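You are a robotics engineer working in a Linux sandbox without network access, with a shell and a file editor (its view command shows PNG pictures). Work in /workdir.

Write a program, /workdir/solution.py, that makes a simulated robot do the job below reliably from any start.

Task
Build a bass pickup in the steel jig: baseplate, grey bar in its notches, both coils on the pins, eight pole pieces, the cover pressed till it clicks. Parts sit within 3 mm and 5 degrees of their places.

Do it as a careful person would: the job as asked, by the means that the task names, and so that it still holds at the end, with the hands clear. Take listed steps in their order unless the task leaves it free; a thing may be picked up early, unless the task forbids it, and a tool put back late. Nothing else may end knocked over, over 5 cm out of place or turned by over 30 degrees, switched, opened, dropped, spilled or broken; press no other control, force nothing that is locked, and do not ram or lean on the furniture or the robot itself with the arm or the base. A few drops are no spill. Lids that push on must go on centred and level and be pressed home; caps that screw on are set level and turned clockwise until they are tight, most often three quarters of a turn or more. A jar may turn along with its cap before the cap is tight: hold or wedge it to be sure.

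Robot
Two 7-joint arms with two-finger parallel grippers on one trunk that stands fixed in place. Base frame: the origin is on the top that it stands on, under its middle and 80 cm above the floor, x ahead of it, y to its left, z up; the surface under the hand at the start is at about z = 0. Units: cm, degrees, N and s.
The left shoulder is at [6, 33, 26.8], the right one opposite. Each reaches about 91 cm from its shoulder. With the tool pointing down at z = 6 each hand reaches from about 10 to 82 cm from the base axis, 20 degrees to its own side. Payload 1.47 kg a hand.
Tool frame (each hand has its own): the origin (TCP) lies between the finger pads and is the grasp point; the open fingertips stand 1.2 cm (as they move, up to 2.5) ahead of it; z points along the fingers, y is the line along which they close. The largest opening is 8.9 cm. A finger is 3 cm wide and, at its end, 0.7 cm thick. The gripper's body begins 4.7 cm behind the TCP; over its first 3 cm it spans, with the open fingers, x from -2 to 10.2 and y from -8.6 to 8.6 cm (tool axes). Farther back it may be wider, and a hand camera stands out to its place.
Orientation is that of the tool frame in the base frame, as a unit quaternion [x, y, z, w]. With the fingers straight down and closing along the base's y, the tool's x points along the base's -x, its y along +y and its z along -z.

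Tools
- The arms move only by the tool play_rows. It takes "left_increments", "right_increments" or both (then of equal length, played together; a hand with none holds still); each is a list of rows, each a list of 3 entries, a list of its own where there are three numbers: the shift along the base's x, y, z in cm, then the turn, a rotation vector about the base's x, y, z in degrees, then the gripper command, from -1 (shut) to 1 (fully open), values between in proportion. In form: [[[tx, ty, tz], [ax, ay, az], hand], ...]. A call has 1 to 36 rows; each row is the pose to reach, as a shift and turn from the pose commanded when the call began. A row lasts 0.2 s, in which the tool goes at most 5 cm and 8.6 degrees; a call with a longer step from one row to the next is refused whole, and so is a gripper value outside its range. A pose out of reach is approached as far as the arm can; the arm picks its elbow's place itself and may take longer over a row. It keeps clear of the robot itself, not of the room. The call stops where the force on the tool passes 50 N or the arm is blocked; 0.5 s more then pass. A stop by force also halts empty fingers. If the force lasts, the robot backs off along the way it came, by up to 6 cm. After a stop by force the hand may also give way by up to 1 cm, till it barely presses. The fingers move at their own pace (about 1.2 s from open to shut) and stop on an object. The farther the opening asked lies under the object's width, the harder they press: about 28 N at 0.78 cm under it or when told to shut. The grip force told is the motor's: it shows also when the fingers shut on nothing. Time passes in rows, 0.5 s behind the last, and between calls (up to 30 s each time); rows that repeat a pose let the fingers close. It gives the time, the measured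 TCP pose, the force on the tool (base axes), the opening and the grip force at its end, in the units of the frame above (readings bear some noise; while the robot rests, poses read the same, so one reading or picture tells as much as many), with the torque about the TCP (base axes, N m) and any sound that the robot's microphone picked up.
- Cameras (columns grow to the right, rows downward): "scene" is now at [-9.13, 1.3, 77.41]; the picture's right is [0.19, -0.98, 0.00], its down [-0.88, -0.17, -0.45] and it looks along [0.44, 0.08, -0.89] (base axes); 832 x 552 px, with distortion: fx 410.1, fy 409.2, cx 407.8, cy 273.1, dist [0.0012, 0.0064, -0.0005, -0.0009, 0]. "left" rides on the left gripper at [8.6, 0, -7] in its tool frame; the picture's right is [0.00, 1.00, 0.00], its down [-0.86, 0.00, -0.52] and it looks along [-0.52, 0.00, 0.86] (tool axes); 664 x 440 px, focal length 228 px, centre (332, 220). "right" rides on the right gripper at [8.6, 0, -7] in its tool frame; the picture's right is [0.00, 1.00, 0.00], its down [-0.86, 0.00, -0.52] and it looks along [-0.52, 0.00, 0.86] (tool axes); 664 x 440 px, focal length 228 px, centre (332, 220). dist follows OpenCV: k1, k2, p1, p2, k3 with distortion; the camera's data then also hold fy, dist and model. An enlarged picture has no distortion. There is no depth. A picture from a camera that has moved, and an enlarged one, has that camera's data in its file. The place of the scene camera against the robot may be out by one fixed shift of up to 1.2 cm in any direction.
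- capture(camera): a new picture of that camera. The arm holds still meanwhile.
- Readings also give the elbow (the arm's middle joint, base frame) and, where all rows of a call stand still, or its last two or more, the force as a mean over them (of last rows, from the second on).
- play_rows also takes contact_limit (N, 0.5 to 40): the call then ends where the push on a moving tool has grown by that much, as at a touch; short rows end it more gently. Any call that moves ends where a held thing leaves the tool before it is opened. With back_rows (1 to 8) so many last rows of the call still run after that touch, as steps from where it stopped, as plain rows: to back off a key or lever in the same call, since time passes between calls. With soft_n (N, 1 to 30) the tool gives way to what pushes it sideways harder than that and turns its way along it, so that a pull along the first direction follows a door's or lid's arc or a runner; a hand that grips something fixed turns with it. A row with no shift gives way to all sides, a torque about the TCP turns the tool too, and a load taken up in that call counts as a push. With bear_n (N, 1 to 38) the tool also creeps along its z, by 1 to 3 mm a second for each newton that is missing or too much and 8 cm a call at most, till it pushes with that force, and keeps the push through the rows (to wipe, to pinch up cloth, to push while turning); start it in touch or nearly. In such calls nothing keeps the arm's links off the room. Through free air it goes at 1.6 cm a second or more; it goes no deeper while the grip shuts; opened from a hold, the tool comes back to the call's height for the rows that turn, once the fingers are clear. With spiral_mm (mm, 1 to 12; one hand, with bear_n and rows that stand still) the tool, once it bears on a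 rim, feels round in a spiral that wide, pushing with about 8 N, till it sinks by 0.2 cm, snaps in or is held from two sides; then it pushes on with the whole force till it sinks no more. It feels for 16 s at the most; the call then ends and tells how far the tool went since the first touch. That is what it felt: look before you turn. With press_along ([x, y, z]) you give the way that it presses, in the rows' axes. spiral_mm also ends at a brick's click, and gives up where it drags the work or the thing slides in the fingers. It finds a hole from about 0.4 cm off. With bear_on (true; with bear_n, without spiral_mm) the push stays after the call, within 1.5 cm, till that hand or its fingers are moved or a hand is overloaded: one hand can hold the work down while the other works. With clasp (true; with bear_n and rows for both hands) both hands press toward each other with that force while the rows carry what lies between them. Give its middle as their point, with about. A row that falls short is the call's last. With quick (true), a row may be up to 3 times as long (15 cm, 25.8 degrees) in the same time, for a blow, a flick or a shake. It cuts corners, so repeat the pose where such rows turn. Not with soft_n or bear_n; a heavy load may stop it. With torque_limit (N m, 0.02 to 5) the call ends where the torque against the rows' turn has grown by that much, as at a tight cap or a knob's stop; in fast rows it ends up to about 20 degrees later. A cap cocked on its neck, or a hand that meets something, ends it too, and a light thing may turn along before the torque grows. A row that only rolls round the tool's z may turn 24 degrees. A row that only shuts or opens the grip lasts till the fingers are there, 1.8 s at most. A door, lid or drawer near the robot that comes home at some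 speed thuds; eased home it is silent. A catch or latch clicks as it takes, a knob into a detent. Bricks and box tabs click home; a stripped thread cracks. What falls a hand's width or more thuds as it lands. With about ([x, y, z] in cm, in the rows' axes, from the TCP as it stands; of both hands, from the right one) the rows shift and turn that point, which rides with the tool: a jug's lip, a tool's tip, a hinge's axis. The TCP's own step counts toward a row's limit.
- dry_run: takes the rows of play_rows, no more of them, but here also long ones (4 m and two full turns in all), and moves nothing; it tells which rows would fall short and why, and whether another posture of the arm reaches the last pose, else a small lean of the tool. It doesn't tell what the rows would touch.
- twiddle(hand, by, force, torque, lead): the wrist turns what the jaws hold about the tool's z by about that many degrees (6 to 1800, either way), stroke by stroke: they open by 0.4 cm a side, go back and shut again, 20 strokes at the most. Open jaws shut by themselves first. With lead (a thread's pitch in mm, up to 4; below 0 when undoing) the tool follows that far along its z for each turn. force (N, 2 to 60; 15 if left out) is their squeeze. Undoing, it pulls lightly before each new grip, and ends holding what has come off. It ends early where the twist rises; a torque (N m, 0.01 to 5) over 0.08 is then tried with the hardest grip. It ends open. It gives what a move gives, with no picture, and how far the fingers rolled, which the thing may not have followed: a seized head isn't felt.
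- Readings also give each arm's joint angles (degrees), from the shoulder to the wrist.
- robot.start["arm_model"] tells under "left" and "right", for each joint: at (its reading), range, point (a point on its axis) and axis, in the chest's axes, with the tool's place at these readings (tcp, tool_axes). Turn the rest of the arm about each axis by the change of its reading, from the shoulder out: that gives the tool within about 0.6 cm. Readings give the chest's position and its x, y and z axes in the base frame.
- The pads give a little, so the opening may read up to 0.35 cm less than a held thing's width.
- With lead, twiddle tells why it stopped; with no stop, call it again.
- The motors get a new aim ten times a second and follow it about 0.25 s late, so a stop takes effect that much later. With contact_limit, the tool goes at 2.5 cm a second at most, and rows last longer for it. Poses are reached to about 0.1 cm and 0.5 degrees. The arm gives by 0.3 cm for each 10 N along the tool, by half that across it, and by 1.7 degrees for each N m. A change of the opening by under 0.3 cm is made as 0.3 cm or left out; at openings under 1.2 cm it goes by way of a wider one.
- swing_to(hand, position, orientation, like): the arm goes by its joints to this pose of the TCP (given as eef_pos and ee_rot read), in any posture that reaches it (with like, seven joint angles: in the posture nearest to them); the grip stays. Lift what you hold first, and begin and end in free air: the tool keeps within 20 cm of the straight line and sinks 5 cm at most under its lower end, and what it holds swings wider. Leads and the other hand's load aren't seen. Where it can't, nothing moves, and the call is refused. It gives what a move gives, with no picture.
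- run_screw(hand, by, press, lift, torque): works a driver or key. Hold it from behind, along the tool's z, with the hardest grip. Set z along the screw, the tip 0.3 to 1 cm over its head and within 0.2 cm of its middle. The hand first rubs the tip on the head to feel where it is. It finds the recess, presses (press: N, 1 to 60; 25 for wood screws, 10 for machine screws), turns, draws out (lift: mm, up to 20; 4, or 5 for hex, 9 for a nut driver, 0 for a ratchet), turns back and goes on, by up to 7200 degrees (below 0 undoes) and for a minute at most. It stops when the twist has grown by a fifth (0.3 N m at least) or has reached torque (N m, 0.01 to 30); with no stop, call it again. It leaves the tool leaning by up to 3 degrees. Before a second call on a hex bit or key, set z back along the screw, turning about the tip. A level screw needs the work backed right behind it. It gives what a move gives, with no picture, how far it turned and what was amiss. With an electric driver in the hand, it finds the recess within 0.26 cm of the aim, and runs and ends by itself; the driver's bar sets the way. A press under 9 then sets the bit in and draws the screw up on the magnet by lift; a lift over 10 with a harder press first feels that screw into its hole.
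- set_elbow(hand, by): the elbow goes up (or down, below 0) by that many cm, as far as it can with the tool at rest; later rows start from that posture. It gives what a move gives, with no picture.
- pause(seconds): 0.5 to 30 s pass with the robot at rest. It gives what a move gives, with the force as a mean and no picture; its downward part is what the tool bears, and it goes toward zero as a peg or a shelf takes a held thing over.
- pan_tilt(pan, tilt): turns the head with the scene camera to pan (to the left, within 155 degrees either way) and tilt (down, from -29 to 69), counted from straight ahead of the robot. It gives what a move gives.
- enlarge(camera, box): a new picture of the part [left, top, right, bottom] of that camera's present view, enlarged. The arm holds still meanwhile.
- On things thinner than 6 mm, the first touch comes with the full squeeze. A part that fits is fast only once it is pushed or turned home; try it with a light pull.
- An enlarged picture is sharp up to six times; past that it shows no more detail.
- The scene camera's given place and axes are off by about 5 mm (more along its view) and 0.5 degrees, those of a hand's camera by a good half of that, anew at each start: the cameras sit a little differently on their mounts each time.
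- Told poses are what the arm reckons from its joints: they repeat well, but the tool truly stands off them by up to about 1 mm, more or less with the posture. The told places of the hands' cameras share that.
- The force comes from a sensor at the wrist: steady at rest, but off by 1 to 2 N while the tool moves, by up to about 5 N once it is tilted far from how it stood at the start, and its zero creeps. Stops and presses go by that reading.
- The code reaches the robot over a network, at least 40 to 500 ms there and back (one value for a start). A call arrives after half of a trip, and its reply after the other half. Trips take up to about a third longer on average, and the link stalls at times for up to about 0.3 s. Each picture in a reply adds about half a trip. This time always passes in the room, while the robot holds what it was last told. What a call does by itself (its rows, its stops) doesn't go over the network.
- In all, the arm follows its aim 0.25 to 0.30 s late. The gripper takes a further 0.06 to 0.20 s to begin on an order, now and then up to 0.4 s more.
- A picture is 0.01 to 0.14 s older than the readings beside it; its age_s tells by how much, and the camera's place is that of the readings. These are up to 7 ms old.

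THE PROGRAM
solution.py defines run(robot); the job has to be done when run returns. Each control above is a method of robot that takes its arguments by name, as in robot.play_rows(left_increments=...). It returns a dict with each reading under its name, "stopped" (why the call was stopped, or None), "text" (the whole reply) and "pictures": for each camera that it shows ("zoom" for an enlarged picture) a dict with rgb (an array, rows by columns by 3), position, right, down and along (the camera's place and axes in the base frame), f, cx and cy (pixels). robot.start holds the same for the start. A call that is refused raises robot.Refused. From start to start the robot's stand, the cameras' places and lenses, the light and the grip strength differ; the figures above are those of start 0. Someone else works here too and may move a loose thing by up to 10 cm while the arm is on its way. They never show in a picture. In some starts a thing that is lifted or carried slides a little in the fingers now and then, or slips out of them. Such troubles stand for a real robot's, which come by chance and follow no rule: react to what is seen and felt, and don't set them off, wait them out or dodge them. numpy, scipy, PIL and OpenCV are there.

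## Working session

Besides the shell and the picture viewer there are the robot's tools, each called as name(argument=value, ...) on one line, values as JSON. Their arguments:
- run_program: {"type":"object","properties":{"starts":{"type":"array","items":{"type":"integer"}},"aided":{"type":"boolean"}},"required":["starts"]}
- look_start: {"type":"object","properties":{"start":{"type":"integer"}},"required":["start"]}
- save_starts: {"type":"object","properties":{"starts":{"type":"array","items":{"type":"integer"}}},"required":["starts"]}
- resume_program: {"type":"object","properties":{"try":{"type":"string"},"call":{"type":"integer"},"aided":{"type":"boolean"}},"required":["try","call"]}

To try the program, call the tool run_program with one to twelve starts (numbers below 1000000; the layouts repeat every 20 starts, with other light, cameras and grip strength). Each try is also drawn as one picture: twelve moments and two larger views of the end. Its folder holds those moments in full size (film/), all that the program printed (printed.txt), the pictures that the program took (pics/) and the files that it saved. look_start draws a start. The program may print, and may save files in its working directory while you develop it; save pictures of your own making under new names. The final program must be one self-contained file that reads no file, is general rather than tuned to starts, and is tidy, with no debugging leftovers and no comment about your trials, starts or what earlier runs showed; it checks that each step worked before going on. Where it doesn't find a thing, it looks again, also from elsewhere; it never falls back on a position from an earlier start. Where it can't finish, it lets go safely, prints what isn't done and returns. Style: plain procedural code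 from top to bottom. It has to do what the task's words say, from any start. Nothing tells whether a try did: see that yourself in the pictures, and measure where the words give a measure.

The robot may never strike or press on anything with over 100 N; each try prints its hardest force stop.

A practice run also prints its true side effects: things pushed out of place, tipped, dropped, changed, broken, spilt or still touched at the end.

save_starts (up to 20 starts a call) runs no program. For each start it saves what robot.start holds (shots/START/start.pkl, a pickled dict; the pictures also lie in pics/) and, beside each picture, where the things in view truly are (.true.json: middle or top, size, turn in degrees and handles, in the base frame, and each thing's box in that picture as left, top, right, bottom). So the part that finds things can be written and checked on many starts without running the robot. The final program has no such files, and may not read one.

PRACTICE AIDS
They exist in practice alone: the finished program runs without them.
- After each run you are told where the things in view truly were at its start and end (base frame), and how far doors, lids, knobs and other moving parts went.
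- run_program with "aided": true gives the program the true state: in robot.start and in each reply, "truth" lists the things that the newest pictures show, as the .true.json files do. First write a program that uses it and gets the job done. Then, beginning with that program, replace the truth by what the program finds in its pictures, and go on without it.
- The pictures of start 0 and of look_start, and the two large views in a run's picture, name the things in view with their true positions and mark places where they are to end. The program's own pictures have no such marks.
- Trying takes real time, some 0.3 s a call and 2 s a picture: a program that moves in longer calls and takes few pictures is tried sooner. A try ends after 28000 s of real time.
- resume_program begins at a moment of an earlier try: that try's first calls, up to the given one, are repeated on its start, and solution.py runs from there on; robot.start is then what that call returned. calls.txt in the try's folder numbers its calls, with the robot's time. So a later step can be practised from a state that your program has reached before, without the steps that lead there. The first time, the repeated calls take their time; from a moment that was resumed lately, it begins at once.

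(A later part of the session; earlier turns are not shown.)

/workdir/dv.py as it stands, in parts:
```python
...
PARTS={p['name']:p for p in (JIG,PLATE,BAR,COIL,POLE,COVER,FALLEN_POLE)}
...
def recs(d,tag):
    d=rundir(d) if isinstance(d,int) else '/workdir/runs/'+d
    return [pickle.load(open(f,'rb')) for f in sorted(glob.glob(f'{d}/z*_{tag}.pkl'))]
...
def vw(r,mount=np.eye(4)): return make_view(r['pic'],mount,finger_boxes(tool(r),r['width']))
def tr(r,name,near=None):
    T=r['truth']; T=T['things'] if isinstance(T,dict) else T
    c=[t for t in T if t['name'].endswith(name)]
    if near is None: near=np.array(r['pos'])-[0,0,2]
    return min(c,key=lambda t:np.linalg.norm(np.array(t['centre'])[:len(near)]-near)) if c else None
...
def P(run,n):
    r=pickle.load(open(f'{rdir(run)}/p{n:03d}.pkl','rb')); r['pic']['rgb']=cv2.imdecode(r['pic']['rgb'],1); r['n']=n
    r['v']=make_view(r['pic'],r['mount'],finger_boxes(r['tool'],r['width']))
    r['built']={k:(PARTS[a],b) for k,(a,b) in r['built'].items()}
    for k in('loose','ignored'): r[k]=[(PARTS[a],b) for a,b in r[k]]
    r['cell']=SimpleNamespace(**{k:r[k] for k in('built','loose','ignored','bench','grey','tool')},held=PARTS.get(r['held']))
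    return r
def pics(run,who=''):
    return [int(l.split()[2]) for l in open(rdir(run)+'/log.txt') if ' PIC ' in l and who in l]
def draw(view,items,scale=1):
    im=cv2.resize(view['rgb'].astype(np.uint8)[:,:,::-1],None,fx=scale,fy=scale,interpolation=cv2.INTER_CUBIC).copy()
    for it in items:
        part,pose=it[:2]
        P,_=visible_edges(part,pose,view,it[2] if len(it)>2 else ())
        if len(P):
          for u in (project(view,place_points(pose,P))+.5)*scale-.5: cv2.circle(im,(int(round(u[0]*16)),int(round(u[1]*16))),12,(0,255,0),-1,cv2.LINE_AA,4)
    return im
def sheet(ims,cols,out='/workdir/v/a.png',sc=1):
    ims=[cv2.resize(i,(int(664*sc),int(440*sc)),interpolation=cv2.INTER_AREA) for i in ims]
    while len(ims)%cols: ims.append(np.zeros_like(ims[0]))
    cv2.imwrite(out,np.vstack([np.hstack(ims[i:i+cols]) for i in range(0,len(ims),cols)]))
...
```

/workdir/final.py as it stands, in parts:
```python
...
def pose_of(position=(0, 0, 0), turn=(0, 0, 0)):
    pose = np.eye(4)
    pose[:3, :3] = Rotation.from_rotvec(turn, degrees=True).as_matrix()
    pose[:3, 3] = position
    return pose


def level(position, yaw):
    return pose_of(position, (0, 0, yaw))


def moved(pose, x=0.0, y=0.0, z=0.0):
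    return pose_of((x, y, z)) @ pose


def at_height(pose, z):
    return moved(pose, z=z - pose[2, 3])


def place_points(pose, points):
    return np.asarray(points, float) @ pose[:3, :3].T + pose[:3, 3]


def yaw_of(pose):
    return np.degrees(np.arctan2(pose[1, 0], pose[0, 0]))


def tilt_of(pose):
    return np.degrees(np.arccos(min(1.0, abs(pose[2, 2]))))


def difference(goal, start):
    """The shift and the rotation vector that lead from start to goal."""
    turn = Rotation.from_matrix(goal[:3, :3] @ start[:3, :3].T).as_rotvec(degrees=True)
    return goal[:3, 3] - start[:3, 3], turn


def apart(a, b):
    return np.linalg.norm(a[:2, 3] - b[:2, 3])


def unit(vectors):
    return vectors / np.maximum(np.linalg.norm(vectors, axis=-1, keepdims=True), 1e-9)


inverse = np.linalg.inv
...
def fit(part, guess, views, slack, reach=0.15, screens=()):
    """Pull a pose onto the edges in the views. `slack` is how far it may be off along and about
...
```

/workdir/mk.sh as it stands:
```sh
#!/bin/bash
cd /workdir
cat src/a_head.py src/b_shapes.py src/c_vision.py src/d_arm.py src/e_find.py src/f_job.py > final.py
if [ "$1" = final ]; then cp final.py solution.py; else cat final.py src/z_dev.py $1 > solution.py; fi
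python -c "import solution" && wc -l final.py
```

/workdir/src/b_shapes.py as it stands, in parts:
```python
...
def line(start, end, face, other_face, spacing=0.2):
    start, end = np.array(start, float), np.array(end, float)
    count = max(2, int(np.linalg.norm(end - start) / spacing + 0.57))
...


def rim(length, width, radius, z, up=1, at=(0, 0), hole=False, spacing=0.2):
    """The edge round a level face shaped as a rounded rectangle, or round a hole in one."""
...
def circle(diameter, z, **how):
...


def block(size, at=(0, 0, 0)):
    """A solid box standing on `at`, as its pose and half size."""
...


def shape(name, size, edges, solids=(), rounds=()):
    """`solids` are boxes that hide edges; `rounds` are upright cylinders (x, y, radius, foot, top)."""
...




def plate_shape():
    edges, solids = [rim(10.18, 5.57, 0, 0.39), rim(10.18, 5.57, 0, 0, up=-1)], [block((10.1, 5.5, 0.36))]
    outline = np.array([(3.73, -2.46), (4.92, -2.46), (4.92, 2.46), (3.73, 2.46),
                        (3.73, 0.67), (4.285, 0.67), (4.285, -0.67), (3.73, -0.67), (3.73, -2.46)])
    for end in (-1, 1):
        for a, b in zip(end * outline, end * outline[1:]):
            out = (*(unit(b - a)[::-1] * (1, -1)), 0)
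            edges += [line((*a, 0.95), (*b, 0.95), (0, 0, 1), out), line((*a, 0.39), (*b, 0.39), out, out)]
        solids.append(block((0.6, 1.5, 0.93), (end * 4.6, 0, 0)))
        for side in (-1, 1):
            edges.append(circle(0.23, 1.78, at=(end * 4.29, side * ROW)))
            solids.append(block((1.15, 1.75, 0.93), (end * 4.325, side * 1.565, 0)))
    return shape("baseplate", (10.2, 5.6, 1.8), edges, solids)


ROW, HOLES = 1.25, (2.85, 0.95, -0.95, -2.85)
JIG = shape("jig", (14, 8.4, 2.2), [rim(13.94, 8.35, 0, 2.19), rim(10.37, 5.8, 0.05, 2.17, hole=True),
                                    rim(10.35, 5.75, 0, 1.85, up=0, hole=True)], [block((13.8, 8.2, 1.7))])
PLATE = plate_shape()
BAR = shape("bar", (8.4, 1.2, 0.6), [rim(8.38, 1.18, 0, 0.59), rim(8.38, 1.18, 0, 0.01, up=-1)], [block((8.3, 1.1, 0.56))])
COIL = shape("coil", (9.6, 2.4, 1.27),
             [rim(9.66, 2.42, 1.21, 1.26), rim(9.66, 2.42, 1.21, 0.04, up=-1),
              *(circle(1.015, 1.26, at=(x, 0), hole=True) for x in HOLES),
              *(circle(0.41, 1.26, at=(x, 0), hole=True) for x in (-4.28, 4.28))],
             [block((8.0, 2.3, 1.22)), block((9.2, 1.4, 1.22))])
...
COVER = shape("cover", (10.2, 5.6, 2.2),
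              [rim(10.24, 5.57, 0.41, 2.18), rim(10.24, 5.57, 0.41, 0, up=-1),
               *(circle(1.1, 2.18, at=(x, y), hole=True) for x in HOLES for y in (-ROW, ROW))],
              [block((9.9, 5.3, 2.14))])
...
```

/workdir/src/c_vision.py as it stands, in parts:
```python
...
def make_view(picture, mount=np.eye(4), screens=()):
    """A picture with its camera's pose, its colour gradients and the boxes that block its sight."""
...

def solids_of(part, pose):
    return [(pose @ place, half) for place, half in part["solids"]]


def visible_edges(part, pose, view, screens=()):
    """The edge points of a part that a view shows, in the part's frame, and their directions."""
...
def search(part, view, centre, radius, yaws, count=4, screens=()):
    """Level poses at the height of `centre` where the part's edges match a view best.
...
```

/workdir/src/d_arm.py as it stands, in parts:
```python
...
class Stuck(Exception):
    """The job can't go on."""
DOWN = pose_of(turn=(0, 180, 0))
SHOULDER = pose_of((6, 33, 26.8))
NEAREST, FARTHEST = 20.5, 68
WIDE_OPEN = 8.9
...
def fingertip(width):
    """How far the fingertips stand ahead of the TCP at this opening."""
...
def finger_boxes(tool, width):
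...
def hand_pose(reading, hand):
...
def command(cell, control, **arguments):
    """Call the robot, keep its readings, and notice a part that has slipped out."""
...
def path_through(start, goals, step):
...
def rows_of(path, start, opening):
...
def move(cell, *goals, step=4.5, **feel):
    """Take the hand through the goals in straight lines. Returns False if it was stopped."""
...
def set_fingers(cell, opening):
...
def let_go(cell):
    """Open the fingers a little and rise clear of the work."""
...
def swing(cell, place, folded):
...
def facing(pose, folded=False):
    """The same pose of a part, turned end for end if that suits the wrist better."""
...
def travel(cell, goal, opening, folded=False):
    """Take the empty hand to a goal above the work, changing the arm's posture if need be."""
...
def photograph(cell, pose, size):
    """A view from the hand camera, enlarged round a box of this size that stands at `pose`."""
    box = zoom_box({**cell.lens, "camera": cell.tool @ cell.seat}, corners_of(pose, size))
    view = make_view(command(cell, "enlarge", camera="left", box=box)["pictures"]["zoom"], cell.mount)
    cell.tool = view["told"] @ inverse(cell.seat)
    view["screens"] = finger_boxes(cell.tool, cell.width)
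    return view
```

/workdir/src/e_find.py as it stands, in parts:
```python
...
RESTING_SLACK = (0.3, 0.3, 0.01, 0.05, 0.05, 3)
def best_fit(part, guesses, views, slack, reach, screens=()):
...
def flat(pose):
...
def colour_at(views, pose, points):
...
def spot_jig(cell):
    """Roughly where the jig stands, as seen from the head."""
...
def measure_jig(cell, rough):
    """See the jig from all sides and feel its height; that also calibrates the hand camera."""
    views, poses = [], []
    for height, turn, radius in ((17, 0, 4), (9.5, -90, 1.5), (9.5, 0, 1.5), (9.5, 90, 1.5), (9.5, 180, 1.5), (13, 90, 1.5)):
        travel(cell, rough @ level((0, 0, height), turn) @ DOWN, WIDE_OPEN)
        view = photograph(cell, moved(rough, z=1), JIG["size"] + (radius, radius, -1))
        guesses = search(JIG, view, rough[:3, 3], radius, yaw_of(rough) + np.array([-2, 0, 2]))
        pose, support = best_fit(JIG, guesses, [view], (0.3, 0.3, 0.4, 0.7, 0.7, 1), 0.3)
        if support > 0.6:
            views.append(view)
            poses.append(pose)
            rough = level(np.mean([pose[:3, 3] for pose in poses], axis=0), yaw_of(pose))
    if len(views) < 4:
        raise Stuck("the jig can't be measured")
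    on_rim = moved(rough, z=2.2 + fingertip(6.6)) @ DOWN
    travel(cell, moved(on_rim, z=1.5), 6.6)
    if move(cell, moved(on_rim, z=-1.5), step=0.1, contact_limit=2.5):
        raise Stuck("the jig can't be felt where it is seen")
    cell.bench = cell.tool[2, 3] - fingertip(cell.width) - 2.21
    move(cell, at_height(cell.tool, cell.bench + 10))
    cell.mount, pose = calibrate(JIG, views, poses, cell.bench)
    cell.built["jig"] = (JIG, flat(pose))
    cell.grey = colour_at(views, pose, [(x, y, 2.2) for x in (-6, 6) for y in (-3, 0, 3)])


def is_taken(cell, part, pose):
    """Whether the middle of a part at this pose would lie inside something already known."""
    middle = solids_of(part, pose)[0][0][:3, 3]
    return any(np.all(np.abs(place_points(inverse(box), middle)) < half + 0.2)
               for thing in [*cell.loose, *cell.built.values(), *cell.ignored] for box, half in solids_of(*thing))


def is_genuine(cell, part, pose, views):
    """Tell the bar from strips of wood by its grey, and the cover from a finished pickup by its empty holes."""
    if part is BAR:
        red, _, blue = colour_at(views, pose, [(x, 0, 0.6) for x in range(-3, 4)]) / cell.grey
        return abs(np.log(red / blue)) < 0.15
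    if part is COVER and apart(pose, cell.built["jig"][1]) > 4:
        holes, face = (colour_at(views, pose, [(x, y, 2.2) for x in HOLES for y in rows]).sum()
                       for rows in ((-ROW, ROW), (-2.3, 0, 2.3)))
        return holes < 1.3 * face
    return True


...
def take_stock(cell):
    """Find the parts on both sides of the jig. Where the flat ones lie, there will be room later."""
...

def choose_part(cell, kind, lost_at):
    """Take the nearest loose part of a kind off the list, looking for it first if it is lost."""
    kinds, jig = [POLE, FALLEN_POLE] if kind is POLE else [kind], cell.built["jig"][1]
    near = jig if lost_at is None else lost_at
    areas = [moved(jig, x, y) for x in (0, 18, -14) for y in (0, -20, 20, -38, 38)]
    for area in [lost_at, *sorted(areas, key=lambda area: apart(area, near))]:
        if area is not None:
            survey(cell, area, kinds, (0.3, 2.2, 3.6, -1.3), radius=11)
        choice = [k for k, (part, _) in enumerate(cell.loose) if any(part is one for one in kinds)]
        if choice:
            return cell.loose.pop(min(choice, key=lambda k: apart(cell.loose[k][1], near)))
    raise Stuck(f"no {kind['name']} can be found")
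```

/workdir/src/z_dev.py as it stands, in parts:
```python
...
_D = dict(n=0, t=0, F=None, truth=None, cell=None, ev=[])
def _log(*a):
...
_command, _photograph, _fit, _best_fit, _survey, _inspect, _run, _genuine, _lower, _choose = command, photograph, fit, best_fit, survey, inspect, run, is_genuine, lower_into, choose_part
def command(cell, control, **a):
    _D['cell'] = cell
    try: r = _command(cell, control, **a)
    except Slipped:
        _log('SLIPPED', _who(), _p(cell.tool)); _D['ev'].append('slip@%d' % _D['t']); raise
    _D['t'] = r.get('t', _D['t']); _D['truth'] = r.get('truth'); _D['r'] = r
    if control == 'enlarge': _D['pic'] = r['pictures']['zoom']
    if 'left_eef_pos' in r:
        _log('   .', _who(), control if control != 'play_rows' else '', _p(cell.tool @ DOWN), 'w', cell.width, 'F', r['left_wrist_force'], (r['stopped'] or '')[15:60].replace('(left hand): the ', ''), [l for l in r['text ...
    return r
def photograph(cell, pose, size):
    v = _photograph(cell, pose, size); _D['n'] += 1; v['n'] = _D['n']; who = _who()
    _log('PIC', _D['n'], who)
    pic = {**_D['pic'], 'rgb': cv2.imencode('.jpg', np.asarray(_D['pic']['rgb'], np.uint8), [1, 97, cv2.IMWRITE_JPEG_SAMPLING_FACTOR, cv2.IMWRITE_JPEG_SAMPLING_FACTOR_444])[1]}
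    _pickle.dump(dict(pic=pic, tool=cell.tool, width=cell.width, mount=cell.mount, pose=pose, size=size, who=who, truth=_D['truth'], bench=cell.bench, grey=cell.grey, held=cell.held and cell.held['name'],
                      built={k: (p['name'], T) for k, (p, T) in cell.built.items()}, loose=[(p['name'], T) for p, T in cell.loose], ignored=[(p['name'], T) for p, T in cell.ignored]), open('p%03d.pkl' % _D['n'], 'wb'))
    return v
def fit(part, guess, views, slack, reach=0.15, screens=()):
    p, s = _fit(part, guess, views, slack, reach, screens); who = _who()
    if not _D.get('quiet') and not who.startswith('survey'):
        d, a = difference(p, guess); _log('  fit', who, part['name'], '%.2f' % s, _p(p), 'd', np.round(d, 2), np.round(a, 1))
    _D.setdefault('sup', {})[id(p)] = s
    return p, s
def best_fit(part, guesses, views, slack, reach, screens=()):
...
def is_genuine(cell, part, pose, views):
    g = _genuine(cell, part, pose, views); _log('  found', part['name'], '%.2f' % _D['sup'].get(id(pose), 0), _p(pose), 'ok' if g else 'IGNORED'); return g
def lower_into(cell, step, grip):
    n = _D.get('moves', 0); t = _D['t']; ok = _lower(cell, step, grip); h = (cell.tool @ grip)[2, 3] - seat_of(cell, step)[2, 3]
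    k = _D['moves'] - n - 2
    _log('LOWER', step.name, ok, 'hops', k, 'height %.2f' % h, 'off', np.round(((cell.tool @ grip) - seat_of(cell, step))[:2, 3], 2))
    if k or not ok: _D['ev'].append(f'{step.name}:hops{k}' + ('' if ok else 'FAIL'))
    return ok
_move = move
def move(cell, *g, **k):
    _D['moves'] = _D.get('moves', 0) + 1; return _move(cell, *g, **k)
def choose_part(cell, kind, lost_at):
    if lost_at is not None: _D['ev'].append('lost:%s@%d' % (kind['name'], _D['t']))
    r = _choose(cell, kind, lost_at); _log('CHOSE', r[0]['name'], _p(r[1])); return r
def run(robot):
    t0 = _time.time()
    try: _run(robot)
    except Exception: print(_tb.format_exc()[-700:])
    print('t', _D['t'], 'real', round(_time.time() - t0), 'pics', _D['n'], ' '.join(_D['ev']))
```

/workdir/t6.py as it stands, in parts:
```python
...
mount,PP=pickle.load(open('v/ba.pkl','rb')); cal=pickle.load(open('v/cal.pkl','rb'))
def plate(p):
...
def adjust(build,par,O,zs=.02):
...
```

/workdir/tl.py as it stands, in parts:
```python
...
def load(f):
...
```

View /workdir/v/a.png

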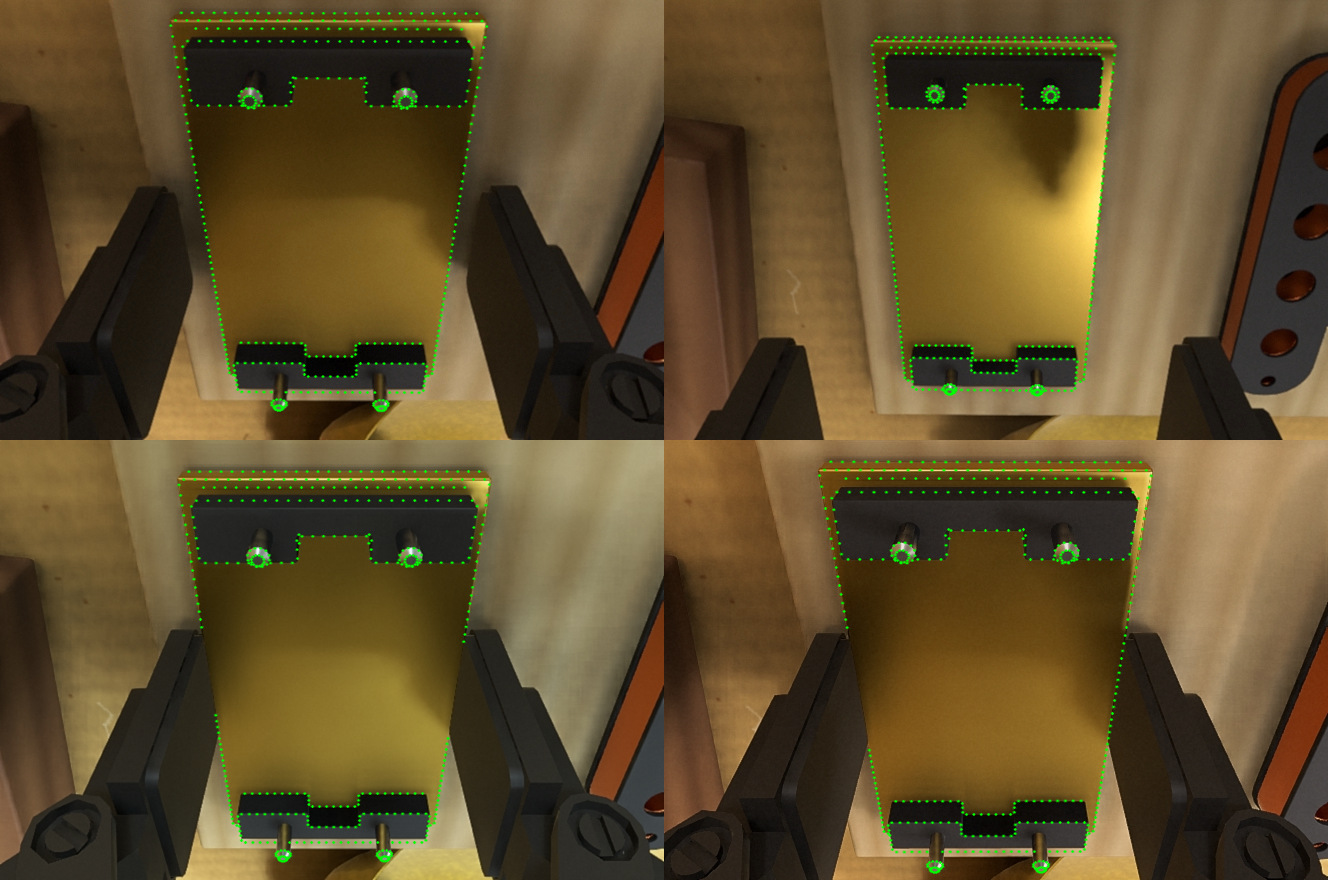

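```bash
cd /workdir && cat > t8.py <<'EOF'
from dv import *
exec(open('t6.py').read().split('for T,B in')[0].split('from dv import *')[1])
par=pickle.load(open('v/plate.pkl','rb')); par['b']=4.8; part=plate(par); O=[]
def ms(g,v): return best_fit(part,[g@pose_of((d,e,0)) for d,e in((0,0),(.12,0),(-.12,0),(0,.12),(0,-.12))],[v],(.3,.3,.03,.001,.001,1),.12)[0]
for s in mount:
    for r in recs(s,'plate'):
        t=tr(r,'plate'); v=vw(r,mount[s]); O.append([v,ms(level((*t['centre'][:2],1.6),t['yaw']),v),1.6])
for s in (1,2,4,5,6,7,8):
    for r in recs(s,'plate_grip')+recs(s,'plate_pre'):
        t=tr(r,'plate'); v=vw(r,cal[s][0]); O.append([v,ms(level((*t['centre'][:2],1.65),t['yaw']),v),1.65])
adjust(plate,par,O,.015); part=plate(par)
print(np.array([o[1][:3,3] for o in O[:15]]).reshape(3,5,3).std(1))
sheet([draw(O[k][0],[(part,O[k][1])]) for k in (0,3,15,17)],2)
EOF
python t8.py
```

```text
{'L': 10.225, 'W': 5.579, 'T': 0.398, 'a': 3.721, 'b': 4.811, 'w': 2.455, 'n': 0.667, 'c': 4.272, 'B': 0.969, 'd': 0.197, 'P': 1.815, 'x': 4.26, 'y': 1.257, 'D': 0.368, 'c2': 0.103} sup 0.923 dz 0.004
[[0.03  0.028 0.016]
 [0.012 0.016 0.025]
 [0.032 0.013 0.016]]
```

View /workdir/v/a.png

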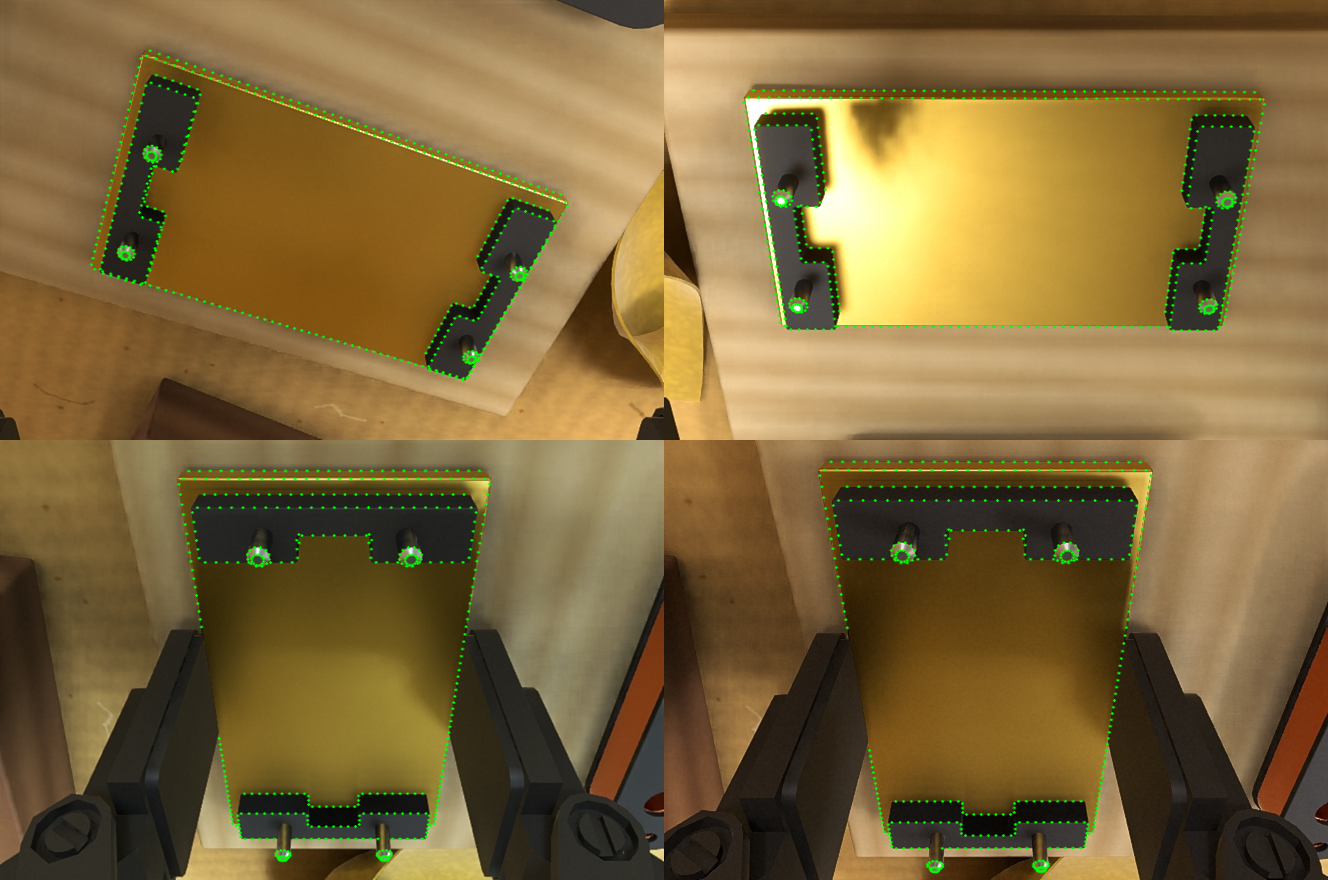

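```bash
cd /workdir && python - <<'EOF'
p='src/b_shapes.py'; s=open(p).read()
a=s.index('def plate_shape'); b=s.index('ROW, HOLES')
s=s[:a]+'''def plate_shape():
    edges, solids = [rim(10.22, 5.58, 0, 0.4), rim(10.22, 5.58, 0, 0, up=-1)], [block((10.1, 5.5, 0.37))]
    outline = np.array([(3.72, -2.455), (4.81, -2.455), (4.81, 2.455), (3.72, 2.455),
                        (3.72, 0.667), (4.27, 0.667), (4.27, -0.667), (3.72, -0.667), (3.72, -2.455)])
    for end in (-1, 1):
        for a, b in zip(end * outline, end * outline[1:]):
            out = (*(unit(b - a)[::-1] * (1, -1)), 0)
            edges += [line((*a, 0.97), (*b, 0.97), (0, 0, 1), out), line((*a, 0.4), (*b, 0.4), out, out)]
        solids.append(block((0.5, 1.5, 0.95), (end * 4.54, 0, 0)))
        for side in (-1, 1):
            pin = (end * 4.26, side * ROW)
            edges += [circle(0.2, 1.81, at=pin), circle(0.37, 1.71, at=pin)]
            solids += [block((1.05, 1.75, 0.95), (end * 4.265, side * 1.56, 0)), block((0.24, 0.24, 1.78), (*pin, 0))]
    return shape("baseplate", (10.2, 5.6, 1.8), edges, solids)


'''+s[b:]
s=s.replace('BAR = shape("bar", (8.4, 1.2, 0.6), [rim(8.38, 1.18, 0, 0.59), rim(8.38, 1.18, 0, 0.01, up=-1)], [block((8.3, 1.1, 0.56))])','BAR = shape("bar", (8.4, 1.24, 0.57), [rim(8.41, 1.24, 0, 0.57), rim(8.41, 1.24, 0, 0, up=-1)], [block((8.3, 1.1, 0.54))])')
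open(p,'w').write(s)
EOF
cat > t9.py <<'EOF'
from dv import *
run='018_start4'; m=P(run,14)['mount']; J=P(run,11)['built']['jig'][1]; ims=[]
for n in (2,3):
    r=P(run,n); v=r['v']; v['camera']=v['told']@m; ims.append(draw(v,[(JIG,J)])); ims.append(draw(v,[]))
I=pics(run,'put_in'); print(I)
r=P(run,I[3]); p,s=fit(COIL,r['pose'],[r['v']],(.2,.2,.2,1,1,1)); ims.append(draw(r['v'],[(COIL,p)])); print(s)
r=P(run,I[-1]); p,s=fit(COVER,r['pose'],[r['v']],(.2,.2,.2,1,1,1)); ims.append(draw(r['v'],[(COVER,p)])); print(s)
sheet(ims,2)
EOF
python t9.py
```

```text
[13, 20, 25, 30, 31, 36, 41, 46, 51, 56, 61]
0.8785277761823838
0.8589684378036112
```

View /workdir/v/a.png

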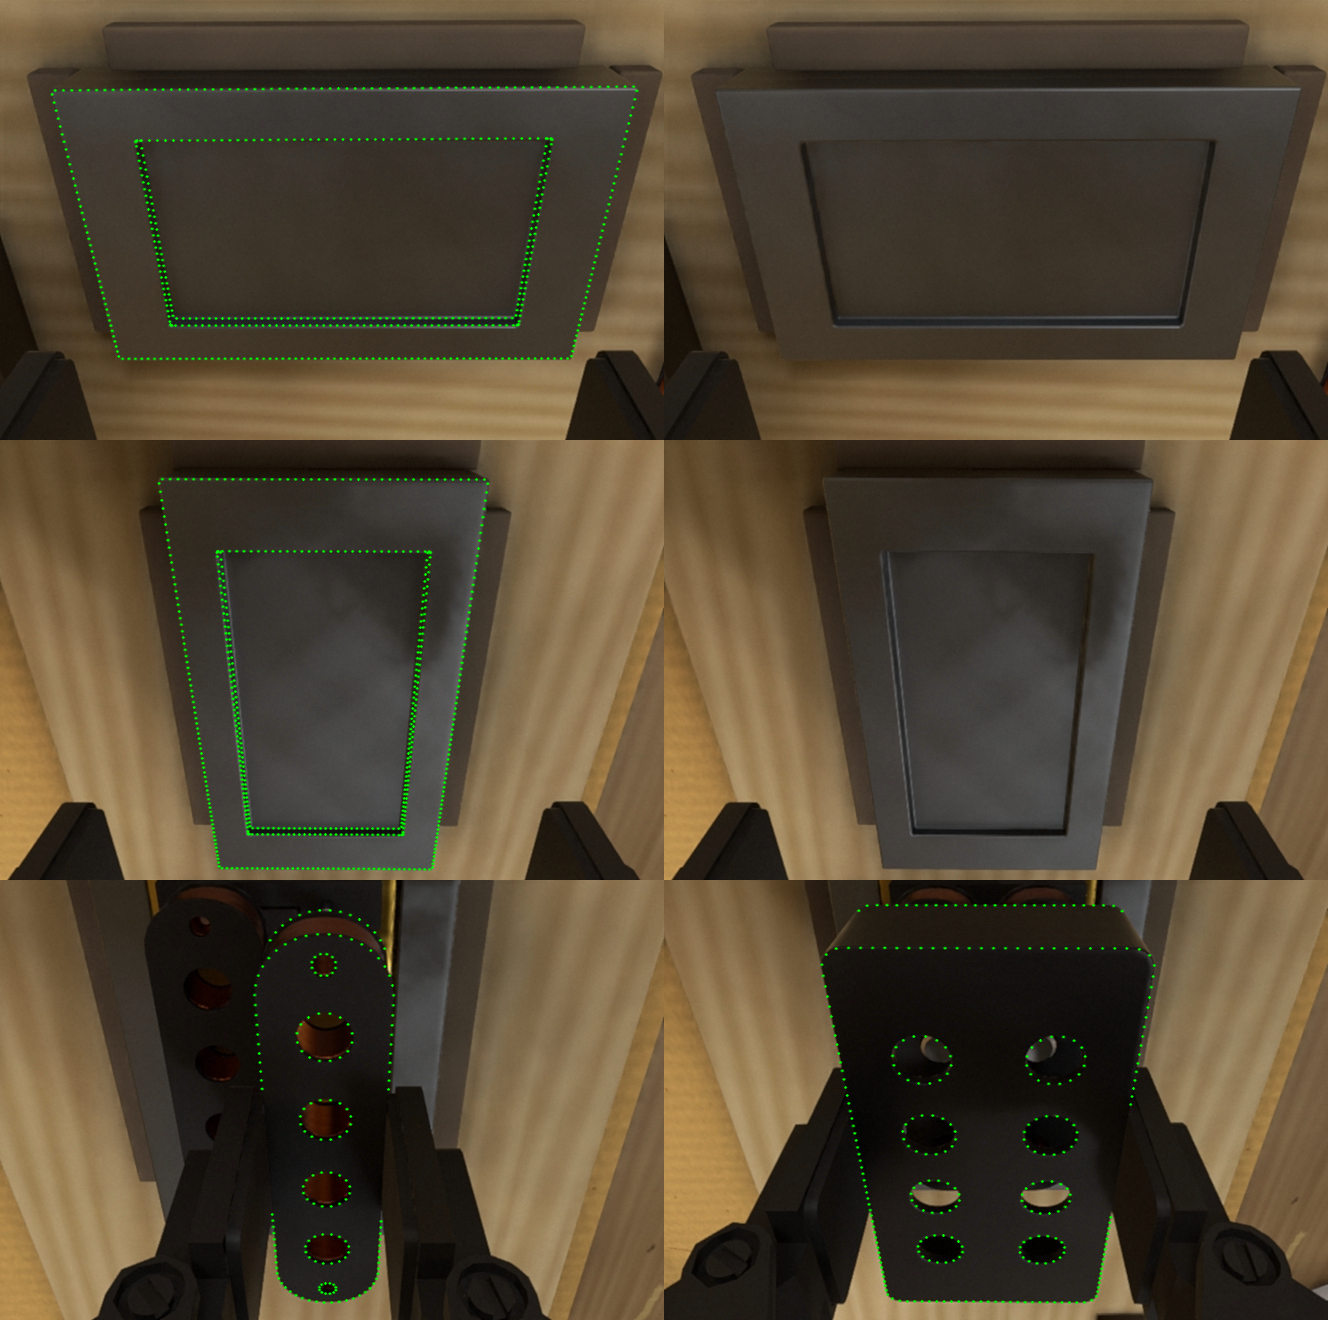

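```bash
cd /workdir && python - <<'EOF'
p='src/b_shapes.py'; s=open(p).read()
a=s.index('ROW, HOLES')
s=s[:a]+'''def pole_shape(lowest):
    """A pole piece as seen from `lowest` up."""
    edges = [circle(0.79, 2.2, spacing=0.08), circle(0.94, 2.1, spacing=0.08)]
    edges += [circle(0.94, 0.1, up=-1, spacing=0.08)] if lowest < 0.2 else []
    return shape("pole piece", (0.95, 0.95, 2.2), edges, [block((0.64, 0.64, 2.15))], [(0, 0, 0.47, lowest, 2.05)])


def joined(things):
    """One shape for several parts, each given with its place."""
    edges = [np.hstack([place_points(place, part["edges"][:, :3]),
                        (part["edges"][:, 3:].reshape(-1, 3, 3) @ place[:3, :3].T).reshape(-1, 9)]) for part, place in things]
    return shape("stack", things[0][0]["size"], edges, [box for thing in things for box in solids_of(*thing)])


def solids_of(part, pose):
    return [(pose @ place, half) for place, half in part["solids"]]


ROW, HOLES = 1.25, (-2.85, -0.95, 0.95, 2.85)
JIG = shape("jig", (14, 8.4, 2.2),
            [rim(13.94, 8.35, 0, 2.19), rim(10.37, 5.8, 0.05, 2.17, hole=True), rim(10.3, 5.7, 0, 1.87, up=0, hole=True)],
            [block((13.8, 8.2, 1.8)), *(block((13.8, 1.15, 2.14), (0, y, 0)) for y in (-3.52, 3.52)),
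             *(block((1.65, 8.2, 2.14), (x, 0, 0)) for x in (-6.07, 6.07))])
PLATE = plate_shape()
BAR = shape("bar", (8.4, 1.24, 0.57), [rim(8.41, 1.24, 0, 0.57), rim(8.41, 1.24, 0, 0, up=-1)], [block((8.3, 1.1, 0.54))])
COIL = shape("coil", (9.6, 2.4, 1.27),
             [rim(9.66, 2.42, 1.21, 1.27), rim(9.66, 2.42, 1.21, 0.04, up=-1),
              *(circle(1.015, 1.27, at=(x, 0), hole=True) for x in HOLES),
              *(circle(0.41, 1.27, at=(x, 0), hole=True) for x in (-4.26, 4.26))],
             [block((8.0, 2.36, 1.23)), block((9.2, 1.4, 1.23))])
COVER = shape("cover", (10.2, 5.6, 2.2),
              [rim(10.24, 5.57, 0.41, 2.18), rim(10.24, 5.57, 0.41, 0, up=-1),
               *(circle(1.1, 2.18, at=(x, y), hole=True) for x in HOLES for y in (-ROW, ROW))],
              [block((9.9, 5.3, 2.14))])
POLE, WHOLE_POLE = pole_shape(0.9), pole_shape(0.15)
FALLEN_POLE = shape("fallen pole piece", (2.2, 0.95, 0.95), [rim(2.2, 0.98, 0.12, 0.475, spacing=0.08)],
                    [block((2.1, 0.6, 0.1), (0, 0, 0.36))])
STOOD_UP = pose_of((1.1, 0, 0.475), (0, -90, 0))    # a pole piece's own frame in that of a fallen one
'''
open(p,'w').write(s)
p='src/c_vision.py'; s=open(p).read()
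s=s.replace('''def solids_of(part, pose):
    return [(pose @ place, half) for place, half in part["solids"]]


''','')
open(p,'w').write(s)
p='src/d_arm.py'; s=open(p).read()
s=s.replace('''    view = make_view(command(cell, "enlarge", camera="left", box=box)["pictures"]["zoom"], cell.mount)
    cell.tool = view["told"] @ inverse(cell.seat)
    view["screens"] = finger_boxes(cell.tool, cell.width)
    return view
''','''    picture = command(cell, "enlarge", camera="left", box=box)["pictures"]["zoom"]
    return make_view(picture, cell.mount, finger_boxes(cell.tool, cell.width))
''')
open(p,'w').write(s)
p='src/e_find.py'; s=open(p).read()
s=s.replace('cell.built["jig"] = (JIG, flat(pose))','cell.jig = flat(pose)\n    cell.plate = moved(cell.jig, z=1.86)')
s=s.replace('cell.built["jig"][1]','cell.jig')
a=s.index('def is_taken'); b=s.index('def is_genuine')
s=s[:a]+'''def built_things(cell):
    return [(JIG, cell.jig), *((step.part, cell.plate @ step.place) for step in cell.done)]


def built_solids(cell):
    return [box for thing in built_things(cell) for box in solids_of(*thing)]


def is_taken(cell, part, pose):
    """Whether a part at this pose would be one that is known already, or lie inside one."""
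    middle = solids_of(part, pose)[0][0][:3, 3]
    things = [*cell.loose, *cell.ignored, *built_things(cell)]
    return any(other is part and apart(pose, place) < 0.8 and abs(pose[2, 3] - place[2, 3]) < 1 for other, place in things) or \\
        any(np.all(np.abs(place_points(inverse(box), middle)) < half + (0.2, 0.2, 0.05))
            for thing in things for box, half in solids_of(*thing))


'''+s[b:]
open(p,'w').write(s)
EOF
cat > src/f_job.py <<'EOF'


# ---------------------------------------------------------------- the steps of the job

def step_of(name, part, place, depth, entry, enough):
    """`place` is the part's seat on the baseplate. The fingertips reach `depth` under the part's top.
    Aimed amiss, it lands `entry` above its seat; it may be let go once it is down to `enough`."""
    return SimpleNamespace(name=name, part=part, place=pose_of(place), depth=depth, entry=entry, enough=enough)


POLE_STEPS = [step_of(f"pole piece {n + 1}", POLE, (x, y, 0.4), 0.9, 1.85, 1.5)
              for n, (x, y) in enumerate(product(HOLES, (-ROW, ROW)))]
STEPS = [step_of("baseplate", PLATE, (0, 0, 0), 1.72, 0.35, 0.5),
         step_of("bar", BAR, (0, 0, 0.4), 0.47, 0.57, 0.28),
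         step_of("first coil", COIL, (0, -ROW, 0.99), 0.9, 0.82, 0.4),
         step_of("second coil", COIL, (0, ROW, 0.99), 0.42, 0.82, 0.62),
         *POLE_STEPS,
         step_of("cover", COVER, (0, 0, 0.4), 1.7, 1.85, 0.35)]


def is_done(cell, step):
    return any(step is other for other in cell.done)


def look_at(cell, part, pose, radius):
    """The pose of a part that should lie within `radius` of `pose`, or None if it doesn't."""
    view = photograph(cell, pose, part["size"] + (2 * radius, 2 * radius, 0))
    yaws = yaw_of(pose) + np.array([0] if part is POLE else [-8, -4, 0, 4, 8])
    guesses = [pose, *search(part, view, pose[:3, 3], radius, yaws, 2)]
    seen, support = best_fit(part, guesses, [view], RESTING_SLACK, 0.2, built_solids(cell))
    return seen if support > 0.6 else None


def pick(cell, part, pose, depth):
    """Grip a loose part across its width. Returns its pose in the tool's frame, or None if it isn't there."""
    length, width, height = part["size"]
    folded = apart(pose, SHOULDER) < NEAREST
    pose = facing(pose, folded)
    travel(cell, moved(flat(pose), z=height + 6.5) @ DOWN, width + 0.9, folded)
    pose = look_at(cell, part, pose, 1.0)
    if pose is None:
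        return None
    for along, play in ((0, 0.9), (0, 0.45), (-2, 0.45), (2, 0.45)):
        along, lean = (-1.4, -3) if part is FALLEN_POLE else (along, 0)
        grasp = flat(pose @ pose_of((along, 0, height - depth))) @ pose_of((0, 0, fingertip(width)), (0, lean, 0)) @ DOWN
        travel(cell, moved(grasp, z=depth + 1), width + play, folded)
        if not move(cell, grasp, step=0.25, contact_limit=3):
            move(cell, moved(cell.tool, z=fingertip(width) - fingertip(cell.width) + 0.08))
        seen = look_at(cell, part, pose, 0.5)
        if seen is None or apart(seen, pose) > 0.4:
            return None
        if cell.tool[2, 3] < grasp[2, 3] + 0.2:
            set_fingers(cell, width - 1)
            if abs(cell.width - width) > 0.3:
                return None
            cell.held = part
            grip = inverse(cell.tool @ DOWN) @ seen
            return DOWN @ pose_of(grip[:3, 3] * (1, 0, 1), (0, difference(grip, np.eye(4))[1][1], 0))
    return None


def carry(cell, grip, goal):
    """Lift the held part clear of its neighbours and bring it to `goal`."""
    start, hand = cell.tool @ grip, goal @ inverse(grip)
    height = max(cell.tool[2, 3] + max(0, cell.bench + 3.4 - start[2, 3]), hand[2, 3])
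    move(cell, at_height(cell.tool, height), step=1.2)
    move(cell, at_height(hand, height), hand, hand, step=2)


def measure_grip(cell, part, grip):
    """The held part's pose in the tool's frame, which changes if it slides; None if it isn't seen."""
    expected = cell.tool @ grip
    view = photograph(cell, moved(expected, z=-0.4), part["size"] + (1.5, 1.5, 0.4))
    slack, tips = ((0.04, 0.04, 0.1, 1, 2, 0.1), [0]) if part is WHOLE_POLE else ((0.15, 0.05, 0.1, 0.5, 2, 0.3), [0, -6, 6])
    pose, support = best_fit(part, [expected @ pose_of((x, 0, 0)) for x in (0, -0.1, 0.1)], [view], slack, 0.12)
    if support < 0.7:
        guesses = [moved(expected, z=-slide) @ pose_of(turn=(0, tip, 0)) for slide in np.arange(0, 1, 0.15) for tip in tips]
        pose, support = best_fit(part, [pose, *guesses], [view], slack, 0.15)
    return inverse(cell.tool) @ pose if support > 0.5 else None


def set_aside(cell, grip):
    """Put the held part down where another has left room, to take it up afresh."""
    part = cell.held
    spot = next((spot for spot in cell.spots if apart(spot, SHOULDER) > NEAREST + 1
                 and all(apart(spot, pose) > 5 for _, pose in cell.loose)), None)
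    if spot is None:
        raise Stuck(f"there is no room to put the {part['name']} down")
    spot = facing(spot, cell.folded)
    carry(cell, grip, moved(spot, z=3))
    move(cell, moved(spot, z=-0.5) @ inverse(grip), step=0.2, contact_limit=3)
    pose = at_height(flat(cell.tool @ grip), cell.bench)
    let_go(cell)
    cell.loose.append((part, pose))


def lower_into(cell, step, grip):
    """Lower the held part into its seat, feeling round for it if it lands on a rim. Returns whether it went in."""
    goal = cell.plate @ step.place @ inverse(grip)
    move(cell, moved(goal, z=step.entry + 0.9), moved(goal, z=step.entry + 0.25), step=0.25, contact_limit=4)
    move(cell, at_height(goal, cell.tool[2, 3]), moved(goal, z=-0.3), step=0.1, contact_limit=6)
    if step.enough < cell.tool[2, 3] - goal[2, 3] < step.entry + 0.3:
        command(cell, "play_rows", left_increments=rows_of([cell.tool] * 2, cell.tool, cell.opening),
                bear_n=8, spiral_mm=3, press_along=[0, 0, -1])
    return cell.tool[2, 3] - goal[2, 3] < step.enough


def put_in(cell, step, grip):
    """Bring the held part over its seat, see how it sits in the fingers, and lower it in."""
    part = WHOLE_POLE if step.part is POLE else step.part
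    upright = STOOD_UP if cell.held is FALLEN_POLE else np.eye(4)
    seen = grip @ upright
    for _ in range(2):
        carry(cell, seen, moved(cell.plate @ step.place, z=step.entry + 1.3))
        seen = measure_grip(cell, part, seen)
        if seen is None or tilt_of(cell.tool @ seen) > 6:
            break
        if lower_into(cell, step, seen):
            if part is COVER:
                move(cell, moved(cell.tool, z=-1.3), step=0.1, contact_limit=30)
            return let_go(cell)
    set_aside(cell, grip)


def inspect(cell, steps):
    """Measure the jig and what it holds anew, and note which of these steps' parts are in their seats."""
    views = []
    for side in (-3.5, 3.5):
        travel(cell, cell.jig @ pose_of((2.5, side, 10)) @ DOWN, cell.opening)
        views.append(photograph(cell, moved(cell.jig, z=2), (14.8, 9.2, 2)))
    known = [step for step in STEPS if is_done(cell, step) or step is steps[0]]
    stack = joined([(step.part, step.place) for step in known])
    jig, support = fit(JIG, cell.jig, views, RESTING_SLACK, 0.25, solids_of(stack, cell.plate))
    if support < 0.6:
        raise Stuck("the jig has moved")
    plate = at_height(flat(jig @ inverse(cell.jig) @ cell.plate), cell.plate[2, 3])
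    cell.jig = at_height(flat(jig), cell.bench)
    guesses = [plate @ pose_of((x, 0, 0)) for x in (0, -0.12, 0.12)]
    seen, support = best_fit(stack, guesses, views, (0.1, 0.1, 0.02, 0.05, 0.05, 1), 0.12, solids_of(JIG, cell.jig))
    cell.plate = flat(seen) if support > 0.5 and apart(seen, cell.jig) < 0.3 else plate
    cell.done = [step for step in cell.done if not any(step is other for other in steps)]
    for step in steps:
        if is_seated(cell, step, views):
            cell.done.append(step)


def is_seated(cell, step, views):
    seat = cell.plate @ step.place
    slack = (0.06, 0.06, 0.15, 0.5, 0.5, 0.1) if step.part is POLE else (0.1, 0.1, 0.15, 1, 1, 1)
    seen, support = fit(step.part, seat, views, slack, 0.15, built_solids(cell))
    shift, turn = difference(seen, seat)
    if step.part is POLE:
        top, coil = (colour_at(views, seat, [(r * np.cos(a), r * np.sin(a), z) for a in range(12)])
                     for r, z in ((0.25, 2.2), (0.8, 1.85)))
        support *= top[2] > 1.15 * coil[2]
    return support > 0.6 and np.abs(shift).max() < 0.2 and np.linalg.norm(turn) < 2.5


def build(cell):
    lost_at, setbacks = None, 0
    while len(cell.done) < len(STEPS):
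        due = [step for step in STEPS if not is_done(cell, step)]
        part, pose = choose_part(cell, due[0].part, lost_at)
        step = due[-2] if part is FALLEN_POLE else due[0]
        lost_at = None
        try:
            grip = pick(cell, part, pose, step.depth)
            if grip is None:
                lost_at = pose
                let_go(cell)
            elif cell.folded or tilt_of(cell.tool @ grip) > 5:
                set_aside(cell, grip)
            else:
                put_in(cell, step, grip)
                lost_at = cell.tool
        except Slipped:
            lost_at = cell.tool
            let_go(cell)
        if apart(cell.tool, cell.jig) < 9:
            inspect(cell, [step, *(other for other in POLE_STEPS if step.part is POLE and other is not step)])
        if is_done(cell, step):
            lost_at, setbacks = None, 0
        elif (setbacks := setbacks + 1) > 9:
            raise Stuck(f"the {step.name} doesn't go into its place")


def run(robot):
    tool, lens = hand_pose(robot.start, "left"), make_view(robot.start["pictures"]["left"])
    cell = SimpleNamespace(robot=robot, tool=tool, lens=lens, seat=inverse(tool) @ lens["told"], mount=np.eye(4),
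                           width=WIDE_OPEN, opening=WIDE_OPEN, folded=False, held=None, clicked=False,
                           bench=0.0, grey=None, jig=None, plate=None, done=[], loose=[], ignored=[], spots=[])
    try:
        rough = spot_jig(cell)
        right = hand_pose(robot.start, "right")
        parked = right.copy()
        parked[:3, 3] = (44, rough[1, 3] - 30, 55)
        command(cell, "play_rows", right_increments=rows_of(path_through(right, [parked], 4.5), right, WIDE_OPEN))
        swing(cell, (*rough[:2, 3], 28), folded=False)
        measure_jig(cell, rough)
        take_stock(cell)
        build(cell)
        print("The pickup is built.", "clicked" if cell.clicked else "no click")
    except (Stuck, robot.Refused) as reason:
        print(f"Stopped: {reason}. Not done:", ", ".join(step.name for step in STEPS if not is_done(cell, step)))
    let_go(cell)
    move(cell, at_height(cell.tool, cell.bench + 22))
EOF
python - <<'EOF'
p='/workdir/src/z_dev.py'; s=open(p).read()
s=s.replace("built={k: (p['name'], T) for k, (p, T) in cell.built.items()},","jig=cell.jig, plate=cell.plate, done=[s.name for s in cell.done],")
a=s.index('def lower_into'); b=s.index('def choose_part')
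s=s[:a]+'''def lower_into(cell, step, grip):
    _D['spiral'] = None; ok = _lower(cell, step, grip); d = ((cell.tool @ grip) - cell.plate @ step.place)[:3, 3]
    _log('LOWER', step.name, ok, 'off', np.round(d, 2), 'SPIRAL from %s' % np.round((_D['spiral'] @ grip - cell.plate @ step.place)[:3, 3], 2) if _D['spiral'] is not None else '')
    if _D['spiral'] is not None or not ok: _D['ev'].append(step.name.replace(' piece ', '') + (':spiral' if ok else ':FAIL'))
    return ok
_seated = is_seated
def is_seated(cell, step, views):
    _D['quiet'] = step.part is POLE; ok = _seated(cell, step, views); _D['quiet'] = 0
    if step.part is POLE:
        top, coil = (colour_at(views, cell.plate @ step.place, [(r * np.cos(a), r * np.sin(a), z) for a in range(12)]) for r, z in ((0.25, 2.2), (0.8, 1.85)))
        _log('  pole', step.name[-1], int(ok), '%.2f' % _D['last'][1], np.round(_D['last'][0][:3, 3] - (cell.plate @ step.place)[:3, 3], 2), 'blue %.2f' % (top[2] / coil[2]), top.astype(int), coil.astype(int))
    return ok
'''+s[b:]
s=s.replace("    _D.setdefault('sup', {})[id(p)] = s\n","    _D.setdefault('sup', {})[tuple(p[:2, 3])] = s; _D['last'] = (p, s)\n").replace("_D['sup'].get(id(pose), 0)","_D['sup'].get(tuple(pose[:2, 3]), 0)")
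s=s.replace("    try: r = _command(cell, control, **a)\n","    if 'spiral_mm' in a: _D['spiral'] = cell.tool\n    t0 = _time.time()\n    try: r = _command(cell, control, **a)\n")
s=s.replace("    _D['t'] = r.get('t'","    k = control[:4] + ('C' if 'contact_limit' in a else ''); _D.setdefault('real', {}); _D['real'][k] = _D['real'].get(k, 0) + _time.time() - t0\n    _D['t'] = r.get('t'")
s=s.replace("    print('t', _D['t']","    _log('REAL', {k: round(v) for k, v in _D['real'].items()}, 'cpu', round(_time.process_time()))\n    print('t', _D['t']")
open(p,'w').write(s)
p='/workdir/dv.py'; s=open(p).read()
s=s.replace("    r['built']={k:(PARTS[a],b) for k,(a,b) in r['built'].items()}\n","    r['done']=[s for s in STEPS if s.name in r.get('done',[])]\n")
s=s.replace("{k:r[k] for k in('built','loose','ignored','bench','grey','tool')}","{k:r.get(k) for k in('jig','plate','done','loose','ignored','bench','grey','tool')}")
open(p,'w').write(s)
EOF
./mk.sh
```

```text
824 final.py
```

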